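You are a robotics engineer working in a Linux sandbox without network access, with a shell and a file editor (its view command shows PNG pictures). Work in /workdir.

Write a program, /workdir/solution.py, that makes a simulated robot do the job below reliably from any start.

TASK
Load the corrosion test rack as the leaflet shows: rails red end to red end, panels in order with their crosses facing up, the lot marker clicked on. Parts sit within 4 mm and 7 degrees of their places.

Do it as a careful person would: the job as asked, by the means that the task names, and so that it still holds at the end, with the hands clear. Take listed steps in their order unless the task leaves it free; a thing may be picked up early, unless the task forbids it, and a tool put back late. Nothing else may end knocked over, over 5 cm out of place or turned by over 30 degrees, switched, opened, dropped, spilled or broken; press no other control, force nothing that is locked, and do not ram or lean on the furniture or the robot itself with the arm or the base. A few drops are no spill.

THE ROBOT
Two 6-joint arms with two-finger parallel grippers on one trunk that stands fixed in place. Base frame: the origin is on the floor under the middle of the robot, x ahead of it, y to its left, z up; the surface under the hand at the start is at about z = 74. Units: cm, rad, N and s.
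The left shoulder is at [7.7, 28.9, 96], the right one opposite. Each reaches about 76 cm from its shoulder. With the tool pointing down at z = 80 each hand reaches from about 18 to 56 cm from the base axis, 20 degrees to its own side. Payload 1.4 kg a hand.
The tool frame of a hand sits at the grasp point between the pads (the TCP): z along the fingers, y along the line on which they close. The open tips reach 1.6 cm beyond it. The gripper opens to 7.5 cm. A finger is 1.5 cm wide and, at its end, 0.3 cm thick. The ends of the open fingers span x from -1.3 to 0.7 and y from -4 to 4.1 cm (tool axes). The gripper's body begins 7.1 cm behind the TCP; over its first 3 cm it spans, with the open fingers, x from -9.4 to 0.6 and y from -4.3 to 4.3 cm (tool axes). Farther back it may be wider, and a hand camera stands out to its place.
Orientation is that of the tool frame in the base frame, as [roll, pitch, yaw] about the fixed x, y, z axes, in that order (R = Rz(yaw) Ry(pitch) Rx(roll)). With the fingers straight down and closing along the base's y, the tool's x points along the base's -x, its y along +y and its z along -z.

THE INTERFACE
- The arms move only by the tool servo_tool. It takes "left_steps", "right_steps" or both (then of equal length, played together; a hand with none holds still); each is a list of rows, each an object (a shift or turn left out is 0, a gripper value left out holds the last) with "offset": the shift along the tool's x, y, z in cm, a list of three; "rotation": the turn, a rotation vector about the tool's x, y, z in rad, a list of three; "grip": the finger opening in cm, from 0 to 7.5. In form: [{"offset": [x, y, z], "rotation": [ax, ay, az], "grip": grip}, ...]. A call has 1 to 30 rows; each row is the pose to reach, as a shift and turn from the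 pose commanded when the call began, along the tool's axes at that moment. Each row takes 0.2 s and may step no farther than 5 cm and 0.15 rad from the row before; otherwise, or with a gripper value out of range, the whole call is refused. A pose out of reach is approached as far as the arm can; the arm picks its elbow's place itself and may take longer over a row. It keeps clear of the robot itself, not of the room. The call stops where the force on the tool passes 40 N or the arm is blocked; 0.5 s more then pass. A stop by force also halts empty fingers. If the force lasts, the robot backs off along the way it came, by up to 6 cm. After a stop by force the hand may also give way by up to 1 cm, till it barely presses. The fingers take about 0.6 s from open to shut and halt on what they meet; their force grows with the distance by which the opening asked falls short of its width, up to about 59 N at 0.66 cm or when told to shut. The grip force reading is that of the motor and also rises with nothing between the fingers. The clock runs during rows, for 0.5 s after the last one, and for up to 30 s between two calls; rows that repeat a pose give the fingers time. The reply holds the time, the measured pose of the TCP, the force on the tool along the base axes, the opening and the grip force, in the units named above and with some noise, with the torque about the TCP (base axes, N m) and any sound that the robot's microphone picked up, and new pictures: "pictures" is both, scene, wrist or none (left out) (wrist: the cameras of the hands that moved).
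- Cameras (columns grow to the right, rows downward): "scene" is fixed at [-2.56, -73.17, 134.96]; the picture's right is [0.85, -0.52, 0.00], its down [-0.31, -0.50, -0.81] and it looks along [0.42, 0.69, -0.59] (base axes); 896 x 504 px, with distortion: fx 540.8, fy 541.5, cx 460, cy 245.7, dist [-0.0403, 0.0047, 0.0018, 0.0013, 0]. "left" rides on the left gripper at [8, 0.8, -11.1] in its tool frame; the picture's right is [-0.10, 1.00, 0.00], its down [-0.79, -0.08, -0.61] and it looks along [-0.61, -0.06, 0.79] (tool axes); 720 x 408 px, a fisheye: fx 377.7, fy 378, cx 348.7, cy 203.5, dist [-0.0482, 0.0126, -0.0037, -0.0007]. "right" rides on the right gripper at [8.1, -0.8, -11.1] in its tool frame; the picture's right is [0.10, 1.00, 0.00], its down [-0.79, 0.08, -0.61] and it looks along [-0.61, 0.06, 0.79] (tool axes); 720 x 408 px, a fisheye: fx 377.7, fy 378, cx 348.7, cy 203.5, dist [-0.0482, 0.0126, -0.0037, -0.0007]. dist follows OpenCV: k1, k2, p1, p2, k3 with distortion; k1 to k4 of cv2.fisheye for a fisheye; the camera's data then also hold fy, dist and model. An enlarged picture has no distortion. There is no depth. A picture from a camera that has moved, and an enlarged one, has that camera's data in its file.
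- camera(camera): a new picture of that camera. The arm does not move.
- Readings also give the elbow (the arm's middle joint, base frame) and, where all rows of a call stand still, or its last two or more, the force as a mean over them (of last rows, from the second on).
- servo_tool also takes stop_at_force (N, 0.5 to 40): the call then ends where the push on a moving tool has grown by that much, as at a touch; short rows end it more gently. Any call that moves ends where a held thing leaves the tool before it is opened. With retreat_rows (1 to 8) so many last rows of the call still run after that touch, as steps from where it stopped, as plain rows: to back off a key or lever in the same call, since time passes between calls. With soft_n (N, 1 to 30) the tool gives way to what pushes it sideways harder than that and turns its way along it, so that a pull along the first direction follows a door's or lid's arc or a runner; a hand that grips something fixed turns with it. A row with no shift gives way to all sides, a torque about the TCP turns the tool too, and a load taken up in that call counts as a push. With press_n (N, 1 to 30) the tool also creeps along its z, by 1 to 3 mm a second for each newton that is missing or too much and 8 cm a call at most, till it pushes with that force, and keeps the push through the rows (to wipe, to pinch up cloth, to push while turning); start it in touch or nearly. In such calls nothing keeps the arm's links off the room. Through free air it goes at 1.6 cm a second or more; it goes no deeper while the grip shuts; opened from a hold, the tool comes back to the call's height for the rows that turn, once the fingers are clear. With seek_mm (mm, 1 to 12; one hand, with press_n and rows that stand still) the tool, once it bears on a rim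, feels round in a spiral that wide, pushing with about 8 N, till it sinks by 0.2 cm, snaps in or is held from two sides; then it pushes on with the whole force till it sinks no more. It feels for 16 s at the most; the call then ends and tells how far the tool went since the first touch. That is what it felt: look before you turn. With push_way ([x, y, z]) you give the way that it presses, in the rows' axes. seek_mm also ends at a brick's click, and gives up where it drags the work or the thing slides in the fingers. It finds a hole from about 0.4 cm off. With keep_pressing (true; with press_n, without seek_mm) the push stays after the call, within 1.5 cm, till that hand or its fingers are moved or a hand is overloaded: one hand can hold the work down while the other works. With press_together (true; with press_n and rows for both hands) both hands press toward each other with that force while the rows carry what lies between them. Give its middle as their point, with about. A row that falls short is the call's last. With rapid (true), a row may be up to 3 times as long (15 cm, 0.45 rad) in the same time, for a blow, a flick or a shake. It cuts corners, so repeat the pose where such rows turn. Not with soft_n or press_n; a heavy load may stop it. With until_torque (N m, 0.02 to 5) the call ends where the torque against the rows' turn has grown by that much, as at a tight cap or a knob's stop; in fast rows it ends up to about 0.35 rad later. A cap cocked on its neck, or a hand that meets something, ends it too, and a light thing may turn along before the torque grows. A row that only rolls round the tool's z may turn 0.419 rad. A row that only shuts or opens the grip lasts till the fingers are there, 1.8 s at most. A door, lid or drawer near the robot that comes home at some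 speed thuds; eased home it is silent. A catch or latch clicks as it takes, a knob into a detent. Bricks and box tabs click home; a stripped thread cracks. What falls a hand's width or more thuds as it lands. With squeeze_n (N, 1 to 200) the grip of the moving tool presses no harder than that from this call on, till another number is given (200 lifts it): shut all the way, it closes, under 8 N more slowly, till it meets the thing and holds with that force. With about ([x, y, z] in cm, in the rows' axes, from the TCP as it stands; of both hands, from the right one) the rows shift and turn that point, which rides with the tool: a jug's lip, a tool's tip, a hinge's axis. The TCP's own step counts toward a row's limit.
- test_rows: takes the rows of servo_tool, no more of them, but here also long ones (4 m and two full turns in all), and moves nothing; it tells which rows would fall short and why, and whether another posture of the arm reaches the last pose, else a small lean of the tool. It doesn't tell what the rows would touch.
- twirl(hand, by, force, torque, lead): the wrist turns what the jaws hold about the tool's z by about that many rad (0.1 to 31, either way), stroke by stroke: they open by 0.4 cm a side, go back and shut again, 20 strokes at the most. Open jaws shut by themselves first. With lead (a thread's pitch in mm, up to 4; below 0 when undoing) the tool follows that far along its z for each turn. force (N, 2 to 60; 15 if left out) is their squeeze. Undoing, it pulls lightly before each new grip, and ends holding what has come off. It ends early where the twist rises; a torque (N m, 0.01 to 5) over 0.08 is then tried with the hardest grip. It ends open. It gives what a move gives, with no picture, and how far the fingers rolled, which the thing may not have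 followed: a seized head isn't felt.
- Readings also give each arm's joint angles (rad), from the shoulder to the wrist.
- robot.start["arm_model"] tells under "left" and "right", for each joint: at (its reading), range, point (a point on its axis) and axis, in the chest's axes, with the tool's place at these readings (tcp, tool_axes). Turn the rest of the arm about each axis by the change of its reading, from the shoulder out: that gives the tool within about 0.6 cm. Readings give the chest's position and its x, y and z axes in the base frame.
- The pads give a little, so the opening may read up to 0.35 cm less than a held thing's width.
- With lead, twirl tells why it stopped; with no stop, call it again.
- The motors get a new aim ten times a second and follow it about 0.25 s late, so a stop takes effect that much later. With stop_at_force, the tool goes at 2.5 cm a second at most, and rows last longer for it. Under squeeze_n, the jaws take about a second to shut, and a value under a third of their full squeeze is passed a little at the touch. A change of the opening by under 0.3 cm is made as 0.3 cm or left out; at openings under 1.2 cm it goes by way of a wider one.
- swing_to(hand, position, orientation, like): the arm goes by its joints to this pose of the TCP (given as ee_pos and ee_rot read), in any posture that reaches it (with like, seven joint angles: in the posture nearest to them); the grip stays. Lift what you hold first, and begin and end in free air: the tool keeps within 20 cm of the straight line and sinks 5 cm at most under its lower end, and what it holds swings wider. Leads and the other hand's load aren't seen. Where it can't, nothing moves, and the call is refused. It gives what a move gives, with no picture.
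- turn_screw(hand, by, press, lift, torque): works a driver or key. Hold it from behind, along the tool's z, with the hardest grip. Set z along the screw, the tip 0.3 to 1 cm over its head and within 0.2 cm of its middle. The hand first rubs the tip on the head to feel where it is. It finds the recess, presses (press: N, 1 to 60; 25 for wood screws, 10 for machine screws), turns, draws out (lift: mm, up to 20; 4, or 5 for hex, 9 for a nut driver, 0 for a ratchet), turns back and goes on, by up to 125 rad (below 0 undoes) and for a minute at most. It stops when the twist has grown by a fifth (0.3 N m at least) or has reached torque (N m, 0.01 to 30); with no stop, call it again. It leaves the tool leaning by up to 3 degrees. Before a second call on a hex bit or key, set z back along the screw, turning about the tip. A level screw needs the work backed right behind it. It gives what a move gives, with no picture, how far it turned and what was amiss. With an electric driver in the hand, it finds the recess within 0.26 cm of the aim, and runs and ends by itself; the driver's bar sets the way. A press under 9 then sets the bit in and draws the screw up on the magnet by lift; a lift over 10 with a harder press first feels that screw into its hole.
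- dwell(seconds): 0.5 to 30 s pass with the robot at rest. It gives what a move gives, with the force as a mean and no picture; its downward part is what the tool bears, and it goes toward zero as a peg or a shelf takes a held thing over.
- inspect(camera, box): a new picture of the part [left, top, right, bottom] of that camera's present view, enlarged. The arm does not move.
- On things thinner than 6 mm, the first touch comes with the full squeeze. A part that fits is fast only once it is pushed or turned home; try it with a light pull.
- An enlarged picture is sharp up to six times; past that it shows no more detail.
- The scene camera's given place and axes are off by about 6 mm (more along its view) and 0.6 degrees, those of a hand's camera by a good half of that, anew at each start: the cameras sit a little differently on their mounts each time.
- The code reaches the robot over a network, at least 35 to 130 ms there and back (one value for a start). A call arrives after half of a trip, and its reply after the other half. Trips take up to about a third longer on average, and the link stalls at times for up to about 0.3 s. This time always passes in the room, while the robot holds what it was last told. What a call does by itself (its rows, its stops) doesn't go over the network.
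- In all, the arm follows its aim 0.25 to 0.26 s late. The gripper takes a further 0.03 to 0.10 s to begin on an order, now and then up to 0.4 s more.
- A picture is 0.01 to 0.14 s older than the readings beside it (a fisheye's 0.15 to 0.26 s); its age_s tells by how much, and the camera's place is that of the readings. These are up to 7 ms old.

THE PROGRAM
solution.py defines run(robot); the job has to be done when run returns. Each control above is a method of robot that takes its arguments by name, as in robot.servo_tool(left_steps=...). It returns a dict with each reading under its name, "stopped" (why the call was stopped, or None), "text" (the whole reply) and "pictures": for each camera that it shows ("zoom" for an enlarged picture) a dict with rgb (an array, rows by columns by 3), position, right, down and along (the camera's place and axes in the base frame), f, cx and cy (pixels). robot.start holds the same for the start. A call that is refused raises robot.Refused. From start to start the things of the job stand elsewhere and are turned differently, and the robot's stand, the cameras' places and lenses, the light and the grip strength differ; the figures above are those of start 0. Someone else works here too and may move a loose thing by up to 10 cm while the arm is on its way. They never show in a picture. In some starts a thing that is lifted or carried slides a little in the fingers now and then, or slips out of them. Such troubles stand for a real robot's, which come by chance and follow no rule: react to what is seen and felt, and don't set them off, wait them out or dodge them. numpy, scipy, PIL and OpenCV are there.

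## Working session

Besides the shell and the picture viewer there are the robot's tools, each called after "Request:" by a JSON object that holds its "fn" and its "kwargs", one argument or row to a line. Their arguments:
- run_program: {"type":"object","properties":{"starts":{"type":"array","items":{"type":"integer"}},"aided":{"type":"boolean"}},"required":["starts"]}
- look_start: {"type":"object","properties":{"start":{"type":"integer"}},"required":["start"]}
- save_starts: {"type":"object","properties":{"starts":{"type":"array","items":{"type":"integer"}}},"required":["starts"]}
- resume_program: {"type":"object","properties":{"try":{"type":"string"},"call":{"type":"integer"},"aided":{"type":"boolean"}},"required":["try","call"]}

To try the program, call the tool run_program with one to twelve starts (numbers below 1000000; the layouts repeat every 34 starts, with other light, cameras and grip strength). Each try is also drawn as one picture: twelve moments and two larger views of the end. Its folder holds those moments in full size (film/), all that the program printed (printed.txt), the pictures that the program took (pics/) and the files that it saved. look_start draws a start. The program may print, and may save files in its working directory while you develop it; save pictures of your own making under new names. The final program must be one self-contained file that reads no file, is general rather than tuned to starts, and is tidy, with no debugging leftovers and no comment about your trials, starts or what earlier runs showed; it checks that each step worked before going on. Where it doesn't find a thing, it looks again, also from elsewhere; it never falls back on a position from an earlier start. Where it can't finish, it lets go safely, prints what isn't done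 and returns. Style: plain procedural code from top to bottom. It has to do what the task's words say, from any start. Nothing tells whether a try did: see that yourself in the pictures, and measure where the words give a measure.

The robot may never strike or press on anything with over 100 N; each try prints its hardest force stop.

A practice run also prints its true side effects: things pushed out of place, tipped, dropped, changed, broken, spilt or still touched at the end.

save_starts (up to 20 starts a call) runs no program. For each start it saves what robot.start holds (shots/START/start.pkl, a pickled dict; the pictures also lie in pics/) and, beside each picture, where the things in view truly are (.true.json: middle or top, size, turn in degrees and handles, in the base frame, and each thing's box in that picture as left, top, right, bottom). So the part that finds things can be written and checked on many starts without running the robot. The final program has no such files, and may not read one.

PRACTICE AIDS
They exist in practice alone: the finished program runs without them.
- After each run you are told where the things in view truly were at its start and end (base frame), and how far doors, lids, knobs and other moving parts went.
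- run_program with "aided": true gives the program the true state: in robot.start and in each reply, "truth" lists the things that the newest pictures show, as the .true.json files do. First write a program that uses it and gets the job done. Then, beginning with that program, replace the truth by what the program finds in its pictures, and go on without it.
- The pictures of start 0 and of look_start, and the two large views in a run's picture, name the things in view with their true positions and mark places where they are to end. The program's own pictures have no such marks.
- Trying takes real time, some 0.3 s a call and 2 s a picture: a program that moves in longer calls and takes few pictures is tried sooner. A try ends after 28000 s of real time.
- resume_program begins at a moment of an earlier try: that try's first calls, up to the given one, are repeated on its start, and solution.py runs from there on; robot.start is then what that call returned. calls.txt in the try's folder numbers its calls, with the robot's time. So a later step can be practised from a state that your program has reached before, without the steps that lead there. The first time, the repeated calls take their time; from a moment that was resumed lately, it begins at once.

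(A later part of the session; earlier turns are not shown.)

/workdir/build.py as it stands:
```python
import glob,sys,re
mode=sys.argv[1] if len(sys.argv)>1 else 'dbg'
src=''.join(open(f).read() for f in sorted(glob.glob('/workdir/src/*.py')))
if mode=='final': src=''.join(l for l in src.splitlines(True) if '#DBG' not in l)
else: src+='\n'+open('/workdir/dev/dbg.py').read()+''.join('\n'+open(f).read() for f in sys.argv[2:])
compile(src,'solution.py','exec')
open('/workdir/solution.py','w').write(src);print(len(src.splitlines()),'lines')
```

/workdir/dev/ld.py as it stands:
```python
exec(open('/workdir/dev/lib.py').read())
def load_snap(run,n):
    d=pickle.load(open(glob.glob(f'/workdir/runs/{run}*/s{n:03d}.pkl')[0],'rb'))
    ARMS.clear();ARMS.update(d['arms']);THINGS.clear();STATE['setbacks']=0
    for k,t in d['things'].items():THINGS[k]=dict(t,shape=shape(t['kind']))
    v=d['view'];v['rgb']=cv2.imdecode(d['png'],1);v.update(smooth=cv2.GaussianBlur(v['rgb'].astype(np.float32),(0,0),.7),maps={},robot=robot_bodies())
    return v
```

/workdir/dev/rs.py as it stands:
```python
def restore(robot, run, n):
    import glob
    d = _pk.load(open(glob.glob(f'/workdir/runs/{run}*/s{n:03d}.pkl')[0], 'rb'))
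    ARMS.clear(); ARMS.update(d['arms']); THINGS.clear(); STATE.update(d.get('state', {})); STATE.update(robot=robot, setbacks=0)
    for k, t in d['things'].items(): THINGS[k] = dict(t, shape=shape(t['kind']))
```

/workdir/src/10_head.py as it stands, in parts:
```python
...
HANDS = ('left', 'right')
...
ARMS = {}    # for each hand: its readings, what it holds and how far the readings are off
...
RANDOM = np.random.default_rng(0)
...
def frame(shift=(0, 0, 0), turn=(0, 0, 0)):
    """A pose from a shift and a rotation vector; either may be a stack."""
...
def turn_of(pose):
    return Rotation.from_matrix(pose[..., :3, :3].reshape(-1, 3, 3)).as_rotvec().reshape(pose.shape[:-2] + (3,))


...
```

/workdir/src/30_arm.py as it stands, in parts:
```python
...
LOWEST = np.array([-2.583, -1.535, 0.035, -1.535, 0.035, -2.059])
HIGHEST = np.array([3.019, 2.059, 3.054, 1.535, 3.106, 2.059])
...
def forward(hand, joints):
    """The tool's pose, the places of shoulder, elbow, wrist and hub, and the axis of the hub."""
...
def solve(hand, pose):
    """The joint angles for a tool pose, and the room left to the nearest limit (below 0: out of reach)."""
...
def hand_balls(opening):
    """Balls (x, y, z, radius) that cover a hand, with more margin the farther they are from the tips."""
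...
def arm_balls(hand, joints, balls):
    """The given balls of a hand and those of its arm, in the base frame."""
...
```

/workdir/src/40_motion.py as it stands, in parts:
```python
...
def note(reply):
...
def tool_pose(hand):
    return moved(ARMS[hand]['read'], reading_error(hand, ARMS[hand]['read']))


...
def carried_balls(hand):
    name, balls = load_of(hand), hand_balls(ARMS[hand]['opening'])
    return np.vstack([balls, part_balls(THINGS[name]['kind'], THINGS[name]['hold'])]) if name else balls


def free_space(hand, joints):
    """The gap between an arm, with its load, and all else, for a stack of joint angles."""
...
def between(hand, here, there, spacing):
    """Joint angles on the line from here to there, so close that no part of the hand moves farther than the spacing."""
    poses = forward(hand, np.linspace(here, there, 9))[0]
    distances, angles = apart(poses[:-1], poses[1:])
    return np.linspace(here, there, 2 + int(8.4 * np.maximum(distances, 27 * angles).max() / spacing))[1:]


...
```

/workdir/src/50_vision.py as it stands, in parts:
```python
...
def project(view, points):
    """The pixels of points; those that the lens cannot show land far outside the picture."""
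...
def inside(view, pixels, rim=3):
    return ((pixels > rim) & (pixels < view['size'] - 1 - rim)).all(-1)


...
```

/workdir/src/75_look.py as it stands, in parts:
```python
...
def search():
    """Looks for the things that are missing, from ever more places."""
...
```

```bash
cd /workdir; cat > dev/x20.py <<'EOF'
exec(open('/workdir/dev/ld.py').read())
v=load_snap('023_start85',61)
for h in HANDS:
    j,room=solve(h,ARMS[h]['read']); print(h,'read',ARMS[h]['read'][:3,3],'joints',j.round(2),room)
    print('  parts',[p.round(1) for p in forward(h,j)[1][:4]])
hand='left'
jl=solve('left',tool_pose('left'))[0]; jr=solve('right',tool_pose('right'))[0]
o=arm_balls('right',jr,carried_balls('right'))
def gaps(j):
    own=arm_balls(hand,j,carried_balls(hand))
    d=norm(own[0][:,None]-o[0][None],axis=-1)-own[1][:,None]-o[1][None]
    a,b=np.unravel_index(d.argmin(),d.shape)
    return d.min().round(1),a-len(own[1]),b-len(o[1])
print(gaps(jl))
side=1
goals = frame([(20, 55 * side, 98), (-7, 53 * side, 99)], np.outer([1.0, 2.1], side * Z)) @ frame(turn=np.pi * Y)
for g in goals:
    e=solve(hand,g)[0]; print('goal',e.round(2))
    for j in between(hand,jl,e,3.5)[:10]:
        print(j.round(2),forward(hand,j)[0][:3,3].round(1),gaps(j),free_space(hand,j[None]))
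EOF
python3 dev/x20.py; grep -h "TEXT" runs/02[0-3]*/log.txt runs/01[5-9]*/log.txt | sed 's/.*TEXT//' | sed 's/[0-9.]\+/N/g' | sort | uniq -c | sort -rn | head -20
```

```text
left read [29.64 11.57 93.97] joints [ 0.69 -0.65  2.87 -0.13  1.37 -1.32] 0.1825261997516776
  parts [array([ 7.5, 28.7, 96. ]), array([ -4.8,  39. , 117. ]), array([ 13. ,  24.2, 107. ]), array([ 18. ,  20.1, 103.4])]
right read [35.97 -0.64 88.19] joints [0.95 0.6  1.48 0.92 2.22 0.83] 0.6100946024789806
  parts [array([  7.2, -28.4,  96. ]), array([ 15.8, -16.2, 117.8]), array([ 29.9,   3.6, 111. ]), array([ 30.4,   4.4, 103.7])]
(np.float32(3.1), np.int64(-52), np.int64(-2))
goal [-1.05  0.22  1.58  1.34  1.57 -0.05]
[ 0.59 -0.65  2.83 -0.01  1.38 -1.24] [30.5 14.5 92.9] (np.float32(2.4), np.int64(-44), np.int64(-2)) [2.35]
[ 0.53 -0.62  2.78  0.04  1.38 -1.19] [31.6 16.1 92.9] (np.float32(2.2), np.int64(-44), np.int64(-2)) [2.17]
[ 0.46 -0.58  2.73  0.1   1.39 -1.14] [32.6 17.9 92.9] (np.float32(2.3), np.int64(-16), np.int64(-2)) [2.32]
[ 0.4  -0.55  2.68  0.15  1.4  -1.1 ] [33.5 19.6 93. ] (np.float32(2.6), np.int64(-16), np.int64(-2)) [2.59]
[ 0.33 -0.51  2.63  0.21  1.41 -1.05] [34.2 21.5 93. ] (np.float32(3.6), np.int64(-17), np.int64(-2)) [3.64]
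[ 0.26 -0.48  2.58  0.26  1.42 -1.  ] [34.7 23.4 93.1] (np.float32(4.7), np.int64(-19), np.int64(-2)) [4.]
[ 0.2  -0.44  2.53  0.31  1.42 -0.95] [35.2 25.3 93.2] (np.float32(5.6), np.int64(-21), np.int64(-2)) [4.]
[ 0.13 -0.41  2.48  0.37  1.43 -0.91] [35.4 27.2 93.3] (np.float32(6.4), np.int64(-21), np.int64(-2)) [4.]
[ 0.07 -0.37  2.43  0.42  1.44 -0.86] [35.6 29.1 93.4] (np.float32(7.8), np.int64(-21), np.int64(-2)) [4.]
[ 0.   -0.34  2.38  0.48  1.45 -0.81] [35.5 31.1 93.6] (np.float32(9.4), np.int64(-21), np.int64(-2)) [4.]
goal [-2.09  0.14  1.64  1.37  1.57  0.01]
[ 0.58 -0.66  2.85 -0.02  1.38 -1.25] [30.7 14.9 92.8] (np.float32(2.6), np.int64(-44), np.int64(-2)) [2.57]
[ 0.5  -0.64  2.81  0.02  1.38 -1.21] [31.9 17.  92.8] (np.float32(2.8), np.int64(-44), np.int64(-2)) [2.83]
[ 0.42 -0.61  2.77  0.06  1.39 -1.17] [32.9 19.1 92.8] (np.float32(3.2), np.int64(-16), np.int64(-2)) [3.23]
[ 0.34 -0.59  2.74  0.1   1.39 -1.13] [33.7 21.3 92.8] (np.float32(4.1), np.int64(-16), np.int64(-2)) [4.]
[ 0.26 -0.56  2.7   0.14  1.4  -1.1 ] [34.4 23.6 92.8] (np.float32(5.6), np.int64(-17), np.int64(-2)) [4.]
[ 0.17 -0.54  2.66  0.19  1.4  -1.06] [34.8 26.  92.9] (np.float32(7.0), np.int64(-19), np.int64(-2)) [4.]
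[ 0.09 -0.52  2.63  0.23  1.41 -1.02] [35.  28.3 92.9] (np.float32(8.3), np.int64(-21), np.int64(-2)) [4.]
[ 0.01 -0.49  2.59  0.27  1.42 -0.98] [35.  30.7 93. ] (np.float32(9.6), np.int64(-21), np.int64(-2)) [4.]
[-0.07 -0.47  2.55  0.31  1.42 -0.94] [34.8 33.  93. ] (np.float32(11.3), np.int64(-21), np.int64(-2)) [4.]
[-0.15 -0.44  2.52  0.36  1.43 -0.9 ] [34.4 35.3 93.1] (np.float32(13.3), np.int64(-21), np.int64(-2)) [4.]
     83  stops so far: N, the hardest at N N
     32  heard: snap
     10  left hand out of reach, approached as far as the arm can: row N (row N: the arm would meet the other arm; short by N cm and N rad)
      7  stops so far: N, the hardest at N N | stopped in row N (right hand): the force on the tool passed its limit at N N (the readings are from after the stop); the commanded pose is now the measured one
      4  stopped in row N (right hand): the held thing left the tool; the commanded pose is now the measured one
      2  right hand out of reach, approached as far as the arm can: row N (row N: the arm can't take that pose from this posture; short by N cm and N rad)
      1  right hand out of reach, approached as far as the arm can: row N (row N: the arm would meet the robot's body; short by N cm and N rad)
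      1  left hand out of reach, approached as far as the arm can: row N (row N: the arm can't take that pose from this posture; short by N cm and N rad)
      1  heard: thud, thud, thud
```

```bash
cd /workdir; cat > dev/x21.py <<'EOF'
def run(robot):
    import re
    restore(robot, '023_start85', 61)
    note(robot.start)
    hand='left'; arm=ARMS[hand]
    jl=solve('left',arm['order'])[0]; jr=solve('right',ARMS['right']['order'])[0]
    o=arm_balls('right',jr,hand_balls(0.3))
    def gaps(j):
        own=arm_balls(hand,j,hand_balls(7.5))
        d=norm(own[0][:,None]-o[0][None],axis=-1)-own[1][:,None]-o[1][None]
        a,b=np.unravel_index(d.argmin(),d.shape)
        return round(float(d.min()),1),int(a-len(own[1])),int(b-len(o[1]))
    def test(js):
        part=forward(hand,js)[0]
        rows = [dict(offset=step[:3, 3].tolist(), rotation=turn_of(step).tolist()) for step in inv(arm['order']) @ part]
        return robot.test_rows(left_steps=rows)
    goals = frame([(20, 55, 98), (-7, 53, 99)], np.outer([1.0, 2.1], Z)) @ frame(turn=np.pi * Y)
    for g in goals:
        js=between(hand,jl,solve(hand,g)[0],3.5)[:30]
        r=test(js); print({k:v for k,v in r.items() if k not in ('pictures',)})
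    out=[]
    for k in range(120):
        d=RANDOM.normal(size=6)*[.5,.5,.5,.7,.5,.5]+[0.1,0.2,-0.3,0,0,0]
        e=np.clip(jl+d,LOWEST+0.1,HIGHEST-0.1)
        js=np.linspace(jl,e,31)[1:]
        t=test(js)['text']
        m=re.search(r'row (\d+): ([^;]*);',t)
        g=[gaps(j) for j in js]
        if m:
            n=int(m.group(1)); print('short',m.group(2),n,g[max(n-2,0)],g[n-1])
        else: print('fine',min(g), t[:60] if k<3 else '')
EOF
python3 build.py dbg dev/rs.py dev/x21.py
```

```text
2149 lines
```

Request:
{"fn": "resume_program", "kwargs": {
  "try": "023_start85",
  "call": 204
}}

```text
start 85: the program ran to its end; ended at 322 s after 122 calls; force stops 0; side effects: corrosion copper is still touched; picture: runs/024_start85/film.png
truly, at the start (base frame, cm): panel rack base middle [37.1, -9.3, 77.4], turned -89.0 degrees; slotted rail middle [23.2, -12.3, 76.7], turned 84.0 degrees; slotted rail middle [49.5, -13.4, 76.7], turned 99.0 degrees; zinc plated test panel middle [38.8, -36.3, 78.9], turned -179.0 degrees; copper plated test panel middle [44.7, 9.9, 78.9], turned 1.0 degrees; black oxide test panel middle [45.6, -28.1, 78.9], turned -179.0 degrees; blue painted test panel middle [37.5, 17.7, 78.9], turned -179.0 degrees; yellow painted test panel middle [31.6, -28.4, 78.9], turned 1.0 degrees; green painted test panel middle [30.7, 9.6, 78.9], turned -179.0 degrees; lot marker middle [29.3, -44.4, 76.1], turned -10.0 degrees; corrosion test kit board middle [35.1, -9.3, 75.3], turned -89.0 degrees; red banana plug middle [45.2, 29.5, 74.6], turned -90.0 degrees; red banana plug middle [45.2, 33.5, 74.6], turned -90.0 degrees; yellow banana plug middle [45.2, 38.0, 74.6], turned -90.0 degrees; leaflet middle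 [65.7, -1.3, 87.3], turned -92.0 degrees; yellow banana plug middle [45.2, 42.0, 74.6], turned -90.0 degrees
truly, at the end (base frame, cm): panel rack base middle [37.1, -9.5, 77.4], turned -89.0 degrees; slotted rail middle [38.6, -9.4, 78.2], turned -89.0 degrees; slotted rail middle [35.6, -9.4, 78.2], turned -89.0 degrees; zinc plated test panel middle [37.2, -1.2, 81.5], turned -89.0 degrees; copper plated test panel middle [36.7, -3.1, 84.4], turned -89.0 degrees; black oxide test panel middle [45.6, -28.1, 78.9], turned -179.0 degrees; blue painted test panel middle [37.5, 17.7, 78.9], turned -179.0 degrees; yellow painted test panel middle [31.6, -28.4, 78.9], turned 1.0 degrees; green painted test panel middle [30.7, 9.6, 78.9], turned -179.0 degrees; lot marker middle [29.3, -44.4, 76.1], turned -10.0 degrees; corrosion test kit board middle [35.1, -9.3, 75.3], turned -89.0 degrees; leaflet middle [65.7, -1.3, 87.3], turned -92.0 degrees; red banana plug middle [45.2, 29.5, 74.6], turned -90.0 degrees; red banana plug middle [45.2, 33.5, 74.6], turned -90.0 degrees; yellow banana plug middle [45.2, 38.0, 74.6], turned -90.0 degrees; yellow banana plug middle [45.2, 42.0, 74.6], turned -90.0 degrees
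10) (-1.9, -22, -10)
fine (1.9, -50, -2) 
short the arm would meet the other arm 5 (-1.0, -82, -2) (-1.8, -88, -2)
short the arm would meet the robot's body 26 (10.0, -44, -22) (10.3, -44, -22)
fine (-1.3, -92, -11) 
short the arm would meet the other arm 5 (-1.2, -60, -2) (-1.8, -60, -2)
short the arm would meet the other arm 3 (-0.2, -38, -2) (-1.3, -108, -15)
fine (1.3, -52, -2) 
short the arm would meet the robot's body 12 (4.6, -16, -12) (4.7, -16, -12)
short the arm would meet the other arm 3 (-0.5, -54, -2) (-1.8, -54, -2)
short the arm would meet the robot's body 22 (7.3, -16, -12) (7.6, -16, -12)
short the arm would meet the robot's body 27 (5.7, -16, -12) (5.8, -16, -12)
short the arm would meet the other arm 4 (-1.1, -56, -2) (-2.1, -54, -2)
short the arm would meet the other arm 4 (-1.0, -56, -2) (-1.9, -62, -2)
short the arm would meet the robot's body 15 (6.4, -16, -12) (6.7, -16, -12)
fine (-1.9, -105, -12) 
short the arm would meet the other arm 5 (-0.9, -68, -2) (-1.6, -76, -2)
short the arm would meet the other arm 6 (-1.0, -48, -2) (-1.6, -56, -2)
short the arm would meet the other arm 3 (-1.1, -60, -2) (-2.6, -68, -2)
short the arm would meet the other arm 2 (0.4, -48, -2) (-1.2, -54, -2)
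short the arm would meet the robot's body 23 (11.7, -16, -2) (12.4, -16, -2)
short the arm would meet the other arm 3 (-0.5, -58, -2) (-1.6, -58, -2)
short the arm would meet the other arm 4 (-1.0, -62, -2) (-2.0, -70, -2)
short the arm would meet the robot's body 11 (3.5, -16, -12) (3.5, -16, -12)
short the arm would meet the other arm 2 (0.5, -58, -2) (-1.2, -84, -2)
fine (2.0, -52, -2) 
short the arm would meet the robot's body 13 (-1.5, -88, -12) (-0.9, -78, -12)
short the arm would meet the other arm 2 (0.2, -58, -2) (-1.7, -84, -2)
short the arm would meet the other arm 5 (-0.5, -52, -2) (-1.1, -52, -2)
fine (-1.2, -103, -12) 
short the arm would meet the other arm 12 (-1.1, -52, -2) (-1.3, -52, -2)
short the arm would meet the other arm 5 (-0.4, -50, -2) (-1.0, -40, -2)
short the arm would meet the other arm 5 (-0.8, -82, -2) (-1.5, -90, -2)
short the arm would meet the other arm 3 (-1.0, -68, -2) (-2.5, -76, -2)
short the arm would meet the robot's body 28 (2.9, -84, -12) (3.0, -84, -12)
short the arm would meet the other arm 5 (-0.5, -76, -2) (-0.3, -84, -2)
short the arm would meet the other arm 5 (-1.2, -52, -2) (-1.9, -52, -2)
fine (1.3, -52, -2) 
short the arm would meet the other arm 6 (-1.3, -60, -2) (-1.9, -60, -2)
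fine (1.7, -60, -2)
```

```bash
cd /workdir; head -c 1500 runs/024_start85/printed.txt; echo; grep "other arm" runs/024_start85/printed.txt | awk '{print $(NF-5),$(NF-4),$(NF-3),$(NF-2),$(NF-1),$NF}' | sort -t'(' -k3 -rn | head -12; sed -n 511,512p runs/023_start85/log.txt | cut -c1-100; ls runs/023_start85/film
```

```text
{'stopped': None, 'text': 'left hand would fall short: row 4, 5 (row 4: the arm would meet the other arm; short by 0.7 cm and 0.035 rad; another posture of the arm reaches the last pose)', 'left hand would fall short': 'row 4, 5 (row 4: the arm would meet the other arm; short by 0.7 cm and 0.035 rad; another posture of the arm reaches the last pose)'}
{'stopped': None, 'text': 'left hand would fall short: row 27 (row 27: joint 6 at its end (1 is at the shoulder); short by 1.8 cm and 4.782 rad; another posture of the arm reaches the last pose)', 'left hand would fall short': 'row 27 (row 27: joint 6 at its end (1 is at the shoulder); short by 1.8 cm and 4.782 rad; another posture of the arm reaches the last pose)'}
fine (1.1, -108, -22) every row is in reach
short the arm would meet the other arm 3 (-0.1, -46, -2) (-1.1, -46, -2)
short the arm would meet the other arm 2 (0.2, -60, -2) (-1.1, -60, -2)
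short the arm would meet the robot's body 14 (2.1, -44, -12) (2.0, -44, -12)
short the arm would meet the other arm 3 (-0.3, -56, -2) (-1.4, -54, -2)
fine (0.1, -52, -2) 
short the arm would meet the robot's body 11 (7.3, -16, -12) (7.4, -16, -12)
short the arm would meet the robot's body 26 (-2.2, -60, -12) (-2.8, -60, -12)
short the arm would meet the robot's body 22 (0.0, -12, -12) (-0.2, -12, -12)
fine (2.1, -42, -2) 
short the arm would meet the other arm 10 (-0.8, -92, -2) (-0.9, -100, -2)
short the arm would meet the robot's body 29 (0.5, -12, -12) (1.2, -12, -12)
short the
(1.1, -2, -2) (1.0, -2, -2)
the arm reaches the last pose)'}
(-0.5, -76, -2) (-0.3, -84, -2)
(-0.1, -42, -2) (-0.4, -42, -2)
(-0.1, -42, -2) (-0.5, -42, -2)
(-0.6, -44, -2) (-0.6, -44, -2)
(0.1, -46, -2) (-0.8, -92, -14)
(-0.8, -44, -2) (-0.8, -44, -2)
(-0.6, -44, -2) (-0.8, -44, -2)
(-0.3, -84, -14) (-0.8, -92, -14)
(-0.8, -92, -2) (-0.9, -100, -2)
(-0.4, -42, -2) (-0.9, -42, -2)
 314.8   match base edges 0.69 0.69 1478 colours 0.97 59 [-0.   -0.01  0.    0.    0.   -0.02]
 318.4   servo left 28 F [-1.8  0.2 -0.6] op 7.49 lag [   7.72  -35.54   -3.12   37.87  -48.9  -120.
00_0s.png
01_19s.png
02_47s.png
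03_81s.png
04_101s.png
05_121s.png
06_149s.png
07_177s.png
08_212s.png
09_266s.png
10_313s.png
11_359s.png
```

```bash
cd /workdir; cat src/60_find.py; cat crop; sed -n 1,45p runs/023_start85/log.txt | cut -c1-170
```

```text
# ---------------------------------------------------------------- finding things

# Colours as the mean and spread of log(R/G), log(B/G) and the log of the brightest channel.
COLOURS = (('wood', 0.12, -0.25, 5.5, 0.04, 0.05, 0.17), ('wood', 0.02, -0.2, 5.58, 0.025, 0.05, 0.02),
           ('pale', 0.06, -0.1, 5.2, 0.045, 0.06, 0.25), ('pale', 0.0, 0.0, 5.3, 0.035, 0.045, 0.3),
           ('dark', 0.04, -0.05, 4.3, 0.06, 0.1, 0.28), ('red', 0.85, -0.02, 5.35, 0.25, 0.1, 0.3),
           ('orange', 0.53, -0.56, 5.3, 0.13, 0.17, 0.25), ('yellow', 0.2, -0.85, 5.3, 0.07, 0.25, 0.2),
           ('green', -0.28, -0.46, 5.0, 0.14, 0.12, 0.3), ('blue', -0.18, 0.36, 5.3, 0.1, 0.14, 0.35))
PAINTS = {'wood': ['wood'], 'white': ['pale'], 'grey': ['pale', 'dark'], 'red': ['red'], 'orange': ['orange'],
          'zinc': ['pale'], 'copper': ['orange'], 'black': ['dark'], 'blue': ['blue'], 'yellow': ['yellow'],
          'green': ['green'], 'paper': ['pale'], 'table': ['blue']}
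# For each kind: the middle of its telling colour, and the ways it can rest (a turn and the height of its origin).
KEY_POINTS = {'base': (-11, 0, 2.9), 'rail': (-8.6, 0, 2.2), 'panel': (0, 0, 3.75), 'marker': (0, 0, 0)}
RESTS = {'base': [(0 * X, 0)],
         'rail': [(0 * X, 0), (np.pi / 2 * X, 0.4), (-np.pi / 2 * X, 0.4)],
         'panel': [(np.pi / 2 * Y, 0.15), (0 * X, 0)],
         'marker': [(np.pi / 2 * Y, 0.9), (0 * X, 1.3)]}


def kind_of(name):
    return 'rail' if name in RAILS else 'panel' if name in PANELS else name


def new_thing(name, pose):
    return dict(name=name, kind=kind_of(name), shape=shape(kind_of(name)), pose=pose, hand=None, seated=False, votes=0.0, sure=False)


def is_seated(name):
    return name in THINGS and THINGS[name]['seated']


def colour_numbers(rgb):
    red, green, blue = np.moveaxis(np.log(rgb.astype(np.float32) + 12), -1, 0)
    values = (red - green, blue - green, np.maximum(np.maximum(red, green), blue))
    costs = [sum(((value - row[1 + k]) / row[4 + k]) ** 2 + 2 * float(np.log(row[4 + k])) for k, value in enumerate(values))
             for row in COLOURS]
    return np.argmin(costs, 0).astype(np.uint8)


def painted(view, paint):
    """Which pixels have the colour of a paint."""
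    if 'colours' not in view:
        view['colours'] = in_parts(colour_numbers, view['smooth'], 60)
    return np.isin([row[0] for row in COLOURS], PAINTS.get(paint, []))[view['colours']]


def spots_of(thing):
    """Points on a thing's surface, with their normals and paints."""
    def make():
        found, corners = [], thing['shape']['points']
        for origin in 100 * unit(np.array(block(-1, 1, -1.1, 1.1, -1.2, 1.2) + list(np.eye(3)) + list(-np.eye(3)))):
            rays = unit(RANDOM.uniform(corners.min(0), corners.max(0), (24, 3)) - origin)
            depth, normal, paint, owner = cast(origin, rays, [dict(shape=thing['shape'], pose=np.eye(4))])
            found.append([part[owner == 0] for part in (origin + rays * depth[:, None], normal, paint)])
        return [np.concatenate(parts) for parts in zip(*found)]
    points, normals, paints = cached(('spots', thing['kind']), make)
    return points, normals, np.where(paints == 'coat', thing['name'], paints)


def showing(view, thing, points, normals):
    """The pixels of points on a thing, and which of them can be seen."""
    points, origin = apply(thing['pose'], points), view['pose'][:3, 3]
    pixels, rays = project(view, points), unit(points - origin)
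    facing = (normals @ thing['pose'][:3, :3].T * rays).sum(1) < -0.2
    return pixels, facing & inside(view, pixels) & (cast(origin, rays, scene_of(view, [thing]))[0] > norm(points - origin, axis=1) - 0.1)


def paint_share(views, thing):
    """The share of the thing's visible surface that has its colour, and how many points of it show."""
    points, normals, paints = spots_of(thing)
    right = []
    for view in views:
        pixels, seen = showing(view, thing, points, normals)
        right += [sample(painted(view, paint), pixels[seen & (paints == paint)]) for paint in set(paints)]
    right = np.concatenate(right)
    return right.sum() / max(len(right), 1), len(right)


def inset(points):
    """How far points lie within the edge of the board."""
    return ((16, 35) - np.abs(apply(inv(THINGS['board']['pose']), points)[..., :2])).min(-1)


def ground(points):
    """The height of the board or the table under points."""
    return np.where(inset(points) > 0, BOARD_Z, TABLE_Z)


def on_plane(view, pixels, height):
    rays, origin = rays_of(view, pixels), view['pose'][:3, 3]
    return origin + rays * ((height - origin[2]) / np.minimum(rays[:, 2], -1e-3))[:, None]


def pixel_grid(view, step):
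    return np.stack(np.meshgrid(*(np.arange(step // 2, size, step) for size in view['size'])), -1)


def evidence(view, paints):
    """How far off the known things are in each pixel, and for each paint how strongly a pixel speaks for
    a new thing: fully where it has that colour unaccounted for, by half where something known has it too."""
    grid, bodies = pixel_grid(view, 3), scene_of(view)
    depth, _, paint, owner = cast(view['pose'][:3, 3], rays_of(view, grid.reshape(-1, 2)), bodies)
    paint = np.where(paint == 'coat', np.array([body['name'] for body in bodies])[owner], paint)
    local = apply(inv(THINGS['board']['pose']), on_plane(view, grid.reshape(-1, 2), BOARD_Z))
    paint = np.where(owner < 0, np.where((np.abs(local[:, :2]) > (32, 52)).any(1), 'paper', 'table'), paint)

    def enlarged(values):
        return cv2.resize(values.reshape(grid.shape[:2]).astype(np.float32), view['size'].tolist(), interpolation=cv2.INTER_NEAREST)

    maps = {'depth': enlarged(depth)}
    for own in paints:
        alike = [other for other in PAINTS if set(PAINTS[other]) & set(PAINTS[own])] + ['dark', 'paper']
        maps[own] = painted(view, own) * (1 - 0.5 * cv2.dilate(enlarged(np.isin(paint, alike)), np.ones((3, 3)))).astype(np.float16)
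    return maps


def colour_scores(views, evidences, thing, poses):
    """How well each pose of a thing accounts for the colours in the views, for the worst of its paints."""
    points, normals, paints = spots_of(thing)
    places, normals = apply(poses, points), normals @ np.swapaxes(poses[:, :3, :3], 1, 2)
    credit, weight = ({paint: 0 for paint in set(paints)} for _ in range(2))
    for view, maps in zip(views, evidences):
        pixels, rays = project(view, places), places - view['pose'][:3, 3]
        seen = inside(view, pixels) & ((normals * unit(rays)).sum(-1) < -0.1) & (sample(maps['depth'], pixels) > norm(rays, axis=-1) - 1)
        for paint in credit:
            own = paints == paint
            credit[paint] += (seen[:, own] * sample(maps[paint], pixels[:, own])).mean(1, dtype=float)
            weight[paint] += seen[:, own].mean(1)
    return np.prod([(credit[paint] + 0.02) / (weight[paint] + 0.08) for paint in credit], 0) ** (1 / len(credit))


def guesses(views, thing):
    """Resting poses of a thing that would account for colours that nothing else does, the best first."""
    paints = spots_of(thing)[2]
    key_paint, key = 'red' if 'red' in paints else paints[0], KEY_POINTS[thing['kind']]
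    evidences, found = [evidence(view, set(paints)) for view in views], []
    offsets = np.array([(0, 0, 0)] + [(r * np.cos(a), r * np.sin(a), 0) for r in (0.4, 1.0) for a in np.arange(5) * 1.257 + r])
    for view, maps in zip(views, evidences):
        blobs = cv2.morphologyEx((maps[key_paint] > 0.9).astype(np.uint8), cv2.MORPH_OPEN, np.ones((3, 3)))
        _, _, stats, middles = cv2.connectedComponentsWithStats(blobs)
        for blob in np.argsort(-stats[1:, 4])[:5] + 1:
            for turn, height in RESTS[thing['kind']]:
                poses = frame(turn=np.radians(np.arange(0, 360, 3))[:, None] * Z) @ frame(height * Z, turn)
                keys = apply(poses, [key])[:, 0]
                for floor in (BOARD_Z, TABLE_Z):
                    anchor = on_plane(view, middles[[blob]], floor + keys[0, 2])[0]
                    tries = (frame(anchor - keys + offsets[:, None]) @ poses).reshape(-1, 4, 4)
                    within = inset(apply(tries, [thing['shape']['points'].mean(0)]))[:, 0]
                    tries = tries[within > -0.8 if floor == BOARD_Z else within < 0]
                    if len(tries):
                        tries = tries[np.argsort(-in_parts(lambda part: colour_scores([view], [maps], thing, part), tries))[:60]]
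                        found.append(tries[colour_scores(views, evidences, thing, tries).argmax()])
    if thing['kind'] == 'rail':
        found += [THINGS['board']['pose'] @ frame(x * X, turn * Z) for x in RAIL_HOLDERS for turn in (np.pi / 2, -np.pi / 2)]
    scores = colour_scores(views, evidences, thing, np.array(found)) if found else []
    return [found[k] for k in np.argsort(scores)[::-1] if scores[k] > 0.4]


def adjust(views, thing, shift, turn, tilt=0.002):
    """Fits a resting thing to views, within a doubt; returns the share of its edges that were found, and how many points showed."""
    group = [thing] + [dict(part, pose=thing['pose'] @ part['seat']) for part in THINGS.values() if part['seated'] and thing['kind'] == 'base']
    doubt = doubt_of(np.array([shift, shift, max(0.03, 3 * tilt)]), np.array([tilt, tilt, turn]))
    motion, found, counts, _ = fit(views, group, middle_of(thing), doubt)
    thing['pose'] = motion @ thing['pose']
    return found @ counts / max(counts.sum(), 25), counts.sum()


def fit_at_rest(views, thing, may_lean=True):
    """Fits a thing as lying level or, where that matches clearly better, as leaning on something; returns the share of edges."""
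    turn = {'marker': 0.3, 'panel': 0.12}.get(thing['kind'], 0.04)
    adjust(views, thing, 0.4, turn)
    edges, leaning = adjust(views, thing, 0.15, turn / 2)[0], dict(thing)
    if may_lean and 0.25 < edges < 0.8:
        adjust(views, leaning, 0.4, turn, 0.15)
        better = adjust(views, leaning, 0.2, turn / 2, 0.06)[0]
        if better > edges + 0.1:
            thing['pose'], edges = leaning['pose'], better
    return edges


def sharpest_first(views, thing):
    """The views that show a thing, beginning with the one that shows most of it."""
    points, normals, _ = spots_of(thing)
    worth = [showing(view, thing, points, normals)[1].sum() ** 2 * min(view['focal'][0] / norm((view['pose'] - thing['pose'])[:3, 3]), 25)
             for view in views]
    return [views[k] for k in np.argsort(worth)[::-1] if worth[k] > 0]


def spot(name, views, hints=()):
    """Searches views for a thing that lies loose, and enters it if it is there."""
    THINGS.pop(name, None)
    tried, best = [], (0, None)
    for pose in [*hints, *guesses(views, new_thing(name, None))]:
        if len(tried) < (3 if best[1] else 6) and not any(apart(pose, other)[0] < 0.7 and apart(pose, other)[1] < 0.08 for other in tried):
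            tried.append(pose)
            thing = new_thing(name, pose)
            useful = sharpest_first(views, thing)[:3]
            edges = fit_at_rest(useful, thing, not best[1])
            colours, count = paint_share(useful, thing) if useful else (0, 0)
            colours *= min(1, count / 40)
            log('   guess', name, thing['pose'][:3, 3], thing['pose'][:3, 2], 'edges', edges, 'colours', colours)  #DBG
            taken = any(norm(middle_of(other) - middle_of(thing)) < 0.7 for other in THINGS.values() if other['kind'] == thing['kind'])
            points = apply(thing['pose'], thing['shape']['points'])
            sunk = (points[:, 2] < ground(points) - 0.5).mean() > 0.06
            if edges > 0.5 and colours > 0.55 and edges + colours / 2 > best[0] and not taken and not sunk:
                best = (edges + colours / 2, thing)
    if best[1]:
        THINGS[name] = best[1]
    return bool(best[1])


def spot_in_holders(views):
    """Enters the panels that stand in the holders of the board or in the slots of the rack."""
    missing = [name for name in PANELS if name not in THINGS]
    poses = [THINGS['board']['pose'] @ frame((x, y, 0)) for x, y in PANEL_HOLDERS]
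    if 'base' in THINGS and all(is_seated(name) for name in RAILS):
        poses += [THINGS['base']['pose'] @ seat_pose(name) @ frame(turn=-SAG * Y) for name in PANELS]
    poses = [pose for pose in poses if all(apart(pose, thing['pose'])[0] > 2 for thing in THINGS.values())]
    if missing and poses:
        shares = np.array([[paint_share(views, new_thing(name, pose)) for pose in poses] for name in missing])
        shares = shares[..., 0] * np.minimum(shares[..., 1] / 30, 1)
        for row, column in zip(*linear_sum_assignment(-shares)):
            thing = new_thing(missing[row], poses[column])
            useful = sharpest_first(views, thing)[:3]
            if shares[row, column] > 0.5 and adjust(useful, dict(thing), 0.15, 0.02, 0.02)[0] > 0.45:
                THINGS[missing[row]] = thing
            log('   holder', missing[row], shares[row, column], missing[row] in THINGS)  #DBG


def line_contrast(view, thing, points, across, normals):
    """How clearly a thin line runs through points on a thing; None if the view cannot tell."""
    pixels, seen = showing(view, thing, points, normals)
    sideways = project(view, apply(thing['pose'], points + across)) - pixels
    along = unit(project(view, apply(thing['pose'], points + 0.1 * np.cross(across, normals))) - pixels)
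    seen &= np.abs(along[:, 0] * sideways[:, 1] - along[:, 1] * sideways[:, 0]) > 1.8
    if seen.sum() < 6:
        return None
    spots = pixels[seen, None] + np.linspace(-1.6, 1.6, 17)[:, None] * sideways[seen, None]
    light = np.log(cv2.remap(view['smooth'], spots.astype(np.float32), None, cv2.INTER_LINEAR).sum(-1) + 30)
    ridge = np.median(light[:, 5:-5] - (light[:, :-10] + light[:, 10:]) / 2, 0)
    return max(-ridge.min(), ridge.max() if thing['kind'] == 'panel' else 0)


def read_marks(views, thing):
    """Turns the model of a panel or of the marker round where its cross or groove says so."""
    if thing['kind'] == 'marker':
        normals = in_plane(np.arange(32) * np.pi / 16, np.full(32, np.pi / 2))
        lines, turns = (0.89 * normals - 0.2 * Z, np.tile(0.16 * Z, (32, 1)), normals), [np.eye(4), frame(turn=np.pi * X)]
    elif thing['kind'] == 'panel':
        arms = np.array([(0, y * t, 1.875 * t) for y in (-1.2, 1.2) for t in np.linspace(-0.9, 0.9, 10)])
        lines = (arms + (0.15, 0, 4.78), 0.3 * unit(np.cross(arms, X)), np.tile(X, (20, 1)))
        turns = [np.eye(4), frame(turn=np.pi * Z), frame(7.5 * Z, np.pi * X), frame(7.5 * Z, np.pi * Y)]
    else:
        return
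    votes = thing['votes'] + np.zeros(len(turns))
    for view in views:
        contrasts = [line_contrast(view, dict(thing, pose=thing['pose'] @ turn), *lines) for turn in turns]
        log('   marks', thing['name'], [c and round(float(c), 3) for c in contrasts])  #DBG
        votes += [0 if contrast is None else np.clip((contrast - 0.04) / 0.03, -1, 2) for contrast in contrasts]
    upright = [0.5 * (thing['kind'] == 'panel') * (thing['pose'] @ turn)[2, 2] for turn in turns]
    best = int(np.argmax(votes + upright))
    thing['pose'], thing['votes'] = thing['pose'] @ turns[best], votes[np.arange(len(turns)) ^ best]
    thing['sure'] = -np.diff(np.sort(votes + upright)[::-1])[0] > 0.8
    if thing['hand']:
        thing['hold'], thing['grasp'] = thing['hold'] @ turns[best], inv(turns[best]) @ thing['grasp']


def align_camera(view, doubt, pivot=None, still=None):
    """Corrects a view's pose by the things that stand still; returns how well they match."""
    still = still or [thing for thing in THINGS.values() if not thing['hand'] and thing['kind'] != 'leaflet']
    for shrink in (1, 9):
        motion, found, counts, _ = fit([view], still, view['pose'][:3, 3] if pivot is None else pivot, doubt / shrink)
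        for body in [view] + [body for body in view['robot'] if body['camera'] == view['camera']]:
            body['pose'] = inv(motion) @ body['pose']
    return found @ counts / max(counts.sum(), 200)


def outline_scores(views, maps, face, rim, poses):
    """How well each pose has a face on the colour that the maps show, and the rim around it off that colour."""
    scores = 0
    for view, colour in zip(views, maps):
        for points, sign in ((face, 1), (rim, -1)):
            pixels = project(view, apply(poses, points))
            scores = scores + sign * (sample(colour, pixels) * inside(view, pixels)).sum(1)
    return scores


def spot_board(views):
    """Finds the board by its wood colour, then by its edges and holders."""
    face = np.array([(x, y, 0) for x in np.linspace(-14.5, 14.5, 7) for y in np.linspace(-33.5, 33.5, 13)])
    rim = [(x, y, 0) for x in np.linspace(-17.5, 17.5, 9) for y in (-37, 37)]
    rim = np.array(rim + [(x, y, 0) for x in (-18, 18) for y in np.linspace(-35, 35, 15)])
    maps = [cv2.GaussianBlur(painted(view, 'wood') - 0.8 * painted(view, 'table'), (0, 0), 3) * (2 - view['fisheye']) for view in views]
    tries = RANDOM.uniform((20, -45, -np.pi / 2), (70, 45, np.pi / 2), (6000, 3))
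    for noise in (3, 1.5, 0.7, 0.3, 0.15):
        scores = in_parts(lambda part: outline_scores(views, maps, face, rim, part), frame(tries * (1, 1, 0) + BOARD_Z * Z, tries * Z))
        best = tries[np.argsort(-scores)[:20]]
        tries = np.repeat(best, 40, 0) + RANDOM.normal(size=(800, 3)) * (noise, noise, noise / 30)
    results = []
    for half_turn in (0, np.pi):
        THINGS['board'] = new_thing('board', frame((*best[0, :2], BOARD_Z), (best[0, 2] + half_turn) * Z))
        adjust(views[:1], THINGS['board'], 1.0, 0.03)
        matches = [align_camera(dict(view, camera=None), doubt_of(0.8, 0.04 if view['fisheye'] else 0.012)) for view in views]
        results.append((np.mean(sorted(matches)[-2:]), THINGS.pop('board')))
    match, board = max(results, key=lambda result: result[0])
    log('board', [round(float(result[0]), 2) for result in results], board['pose'][:3, 3], turn_of(board['pose']))  #DBG
    if match > 0.5:
        THINGS['board'] = new_thing('board', frame((*board['pose'][:2, 3], BOARD_Z), turn_of(board['pose']) * Z))
    return match > 0.5


def spot_leaflet(views):
    """Finds where the leaflet stands, so that the arms keep clear of it."""
    face = np.array([(0.551 * z, y, z) for z in np.linspace(0.7, 25.8, 8) for y in np.linspace(-20.3, 20.3, 12)])
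    rim = np.array([(0.551 * z, y, z) for z in np.linspace(0, 20, 8) for y in (-22, 22)] + [(-1, y, 0) for y in np.linspace(-20, 20, 20)])
    maps = [cv2.GaussianBlur(painted(view, 'paper') - 1.0 * (painted(view, 'table') | painted(view, 'wood')), (0, 0), 2) for view in views]
    tries = RANDOM.uniform((16, -20, -0.35), (32, 20, 0.35), (3000, 3))
    for noise in (1.5, 0.7, 0.3, 0.15):
        poses = THINGS['board']['pose'] @ frame(tries * (1, 1, 0) + (TABLE_Z - BOARD_Z) * Z, tries * Z)
        best = np.argsort(-in_parts(lambda part: outline_scores(views, maps, face, rim, part), poses))[:20]
        tries = np.repeat(tries[best], 30, 0) + RANDOM.normal(size=(600, 3)) * (noise, noise, noise / 20)
    THINGS['leaflet'] = new_thing('leaflet', poses[best[0]])
    match = [adjust(views, THINGS['leaflet'], shift, shift / 25)[0] for shift in (1.0, 0.4)][-1]
    log('leaflet', match, (inv(THINGS['board']['pose']) @ THINGS['leaflet']['pose'])[:3, 3], turn_of(THINGS['leaflet']['pose']))  #DBG
    return match > 0.45
#!/usr/bin/env python3
# crop RUN S:n:x:y:half ... -> my/m.png : enlarged crops (raw picture + overlay points)
import sys,glob,cv2,os,pickle
import numpy as np
ims=[]
for a in sys.argv[2:]:
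    s_,n,x,y,h=map(int,a.split(':'));d='/workdir/runs/%s_start%s'%(sys.argv[1],s_)
    im=cv2.imread('%s/s%03d.jpg'%(d,n));im=np.pad(im,((h,h),(h,h),(0,0)))[y:y+2*h,x:x+2*h]
    im=cv2.resize(im,(440,440),interpolation=cv2.INTER_CUBIC);cv2.putText(im,a,(5,20),0,.6,(0,0,255),2);ims.append(im)
while len(ims)%3 and len(ims)>3:ims.append(0*ims[0])
if os.path.exists('/workdir/my/m.png'):os.remove('/workdir/my/m.png')
cv2.imwrite('/workdir/my/m.png',np.vstack([np.hstack(ims[k:k+3]) for k in range(0,len(ims),3)]))
   1.8 grip left 2.5 None op 2.51 F [-0.1  0.   0.9] 0.0
   1.8 mount left 2.5 [0.66] [  8.34   0.6  -11.32]
   3.5 grip left 7.5 None op 7.49 F [-0.6  0.4  0.4] 0.0
   3.5 mount left 7.5 [0.77] [  8.53   0.62 -11.67]
   5.0 grip right 2.5 None op 2.51 F [0.4 0.6 0.1] 0.0
   5.0 mount right 2.5 [0.73] [  8.21  -0.94 -11.14]
   6.5 grip right 7.5 None op 7.49 F [ 0.9 -0.2  0. ] 0.0
   6.5 mount right 7.5 [0.78] [  8.21  -0.93 -11.11]
   6.5 board [0.74, 0.48] [34.35 -8.8  75.2 ] [ 0.   -0.    0.03]
   6.5  locate scene 0.73 
   6.5  locate left 0.77 [-0.63  1.17  0.09  2.71  0.32  2.54]
   6.5  locate right 0.73 [-0.88 -0.01  0.07  0.62  3.37  0.89]
   6.5 leaflet 0.79 [21.59  7.87 -1.18] [ 0.    0.   -0.03]
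  13.2   servo left 17 F [-0.7 -2.  -0.6] op 7.49 lag [-0.1   0.01 -0.21 -0.05  0.18  0.08]
  18.8   servo right 24 F [-0.6 -2.3  1.5] op 7.49 lag [-0.12 -0.07  0.05  0.12  0.03 -0.07]
  18.8  locate scene 0.76 
  18.8  snap 1 look scene cpu 3.49 wall -0.0
  18.8  zoom scene 0.83 [ 0.01  0.13 -0.  ]
  18.8  snap 2 zoom scene cpu 3.64 wall 1.63
  18.8  zoom scene 0.79 [-0.02  0.1   0.08]
  18.8  snap 3 zoom scene cpu 3.8 wall 3.27
  18.8  zoom scene 0.81 [-0.    0.12 -0.  ]
  18.8  snap 4 zoom scene cpu 3.99 wall 4.94
  18.8    holder zinc 0.99 True
  18.8    holder copper 0.85 True
  18.8    holder black 0.79 True
  18.8    holder blue 0.91 True
  18.8    holder yellow 0.93 True
  18.8    holder green 0.97 True
  18.8    guess base [36.33 -8.75 75.21] [ 0. -0.  1.] edges 0.79 colours 0.99
  18.8    guess base [ 41.13 -16.22  75.2 ] [-0.  0.  1.] edges 0.19 colours 0.52
  18.8    guess base [ 42.12 -12.29  75.2 ] [-0.  0.  1.] edges 0.18 colours 0.6
  18.8    guess first rail [ 48.68 -12.84  75.2 ] [ 0. -0.  1.] edges 0.79 colours 0.98
  18.8    guess first rail [ 22.43 -11.81  75.2 ] [ 0. -0.  1.] edges 0.83 colours 1.0
  18.8    guess first rail [ 47.1  -13.03  75.59] [ 0.99  0.16 -0.  ] edges 0.43 colours 0.81
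  18.8    guess second rail [ 48.68 -12.84  75.2 ] [ 0. -0.  1.] edges 0.79 colours 0.98
  18.8    guess second rail [ 47.1  -13.03  75.59] [ 0.99  0.16 -0.  ] edges 0.43 colours 0.81
  18.8    guess second rail [ 50.94 -12.29  75.6 ] [-0.98 -0.2   0.  ] edges 0.36 colours 0.79
  18.8    guess marker [ 28.5  -44.47  75.31] [-0.  0.  1.] edges 0.49 colours 0.59
  18.8    guess marker [ 28.49 -44.48  75.31] [-0.  0.  1.] edges 0.49 colours 0.57
  18.8    guess marker [ 28.75 -44.7   75.16] [-0.22 -0.14  0.97] edges 0.59 colours 0.57
  18.8    guess marker [ 28.63 -43.35  75.93] [-0.18  0.04  0.98] edges 0.59 colours 0.78
  18.8    guess marker [ 28.6  -43.35  76.01] [-0.2   0.06  0.98] edges 0.59 colours 0.78
  18.8    marks zinc [None, None, None, None]
  18.8    marks zinc [None, 0.325, None, 0.011]
```

```bash
cd /workdir; cat > dev/x22.py <<'EOF'
exec(open('/workdir/dev/ld.py').read())
ims=[]
for n in (1,2,3,4):
    v=load_snap('023_start85',n)
    p=project(v,np.array([[28.55,-43.85,76.1]]))[0]
    print(n,p,v['size'])
    if inside(v,p[None],5)[0]:
        h=int(4*v['focal'][0]/norm(v['pose'][:3,3]-[28.5,-44,76]))
        im=np.pad(v['rgb'][:,:,::-1],((h,h),(h,h),(0,0)))[int(p[1]):int(p[1])+2*h,int(p[0]):int(p[0])+2*h]
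        ims.append(cv2.resize(im,(440,440),interpolation=cv2.INTER_CUBIC))
cv2.imwrite('my/m.png',np.hstack(ims))
EOF
python3 dev/x22.py; cat dev/t9.py; ls shots | tr '\n' ' '
```

```text
1 [604.46 411.46] [896 504]
2 [525.86 460.55] [896 506]
3 [1008.77  897.78] [896 506]
4 [764.82 676.03] [896 506]
exec(open('/workdir/dev/lib.py').read())
LOGS=[]
def log(*a,**k): LOGS.append(' '.join(str(round(float(x),2)) if isinstance(x,(float,np.floating)) else str(x) for x in a))
for s in map(int,sys.argv[2:]):
    t0=time.time();LOGS.clear();st=pickle.load(open(f'shots/{s}/start.pkl','rb'));setup(st);W=load_truth(s)
    V=[make_view(c,st['pictures'][c],given_pose(st['pictures'][c])) for c in('scene','left','right')]
    if not spot_board(V):print(s,'NO BOARD',LOGS);continue
    out=[LOGS[0].split(']')[0][6:]];S=W['board']['pose']@inv(THINGS['board']['pose']);out.append('b%.1f'%apart(W['board']['pose'],THINGS['board']['pose'])[0])
    V=[v for v in V if align_camera(v,doubt_of(.8,.04 if v['fisheye'] else .012))>.5];out.append('v%d'%len(V))
    spot_leaflet(V);out.append('leaf'+LOGS[-1].split()[1]+('/%.1f'%apart(S@THINGS['leaflet']['pose'],W['leaflet']['pose'])[0] if any('leaflet' in t['name'] for t in truth_list(s)) else ''))
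    spot_in_holders(V)
    for n in('base',)+RAILS+('marker',):spot(n,V)
    for n in('base',)+RAILS+PANELS+('marker',):
        if n not in THINGS:out.append('MISSING-'+n);continue
        t=THINGS[n];read_marks(V,t);P=S@t['pose'];c=lambda p:apply(p,[t['shape']['points'].mean(0)])[0]
        Q=min((W[m]['pose'] for m in(RAILS if n in RAILS else [n])),key=lambda q:norm(c(q)-c(P)))
        d=norm(c(P)-c(Q));a=np.degrees(apart(P,Q)[1] if n!='marker' else np.arccos(P[:3,2]@Q[:3,2]))
        if d>.3 or (a>3 and n!='marker' and t.get('sure',True)):out.append('%s:%.1f/%.0f%s'%(n,d,a,'' if t.get('sure',True) else '?'))
    print(s,*out,'%.0fs'%(time.time()-t0),flush=True)
    if sys.argv[1]=='v':print(*LOGS,sep='\n');mont([draw(v) for v in V],2,'my/m.png')
0 1 10 11 12 13 14 15 16 17 18 19 2 20 21 22 23 24 25 26 27 28 29 3 30 31 32 33 4 5 6 7 8 9 
```

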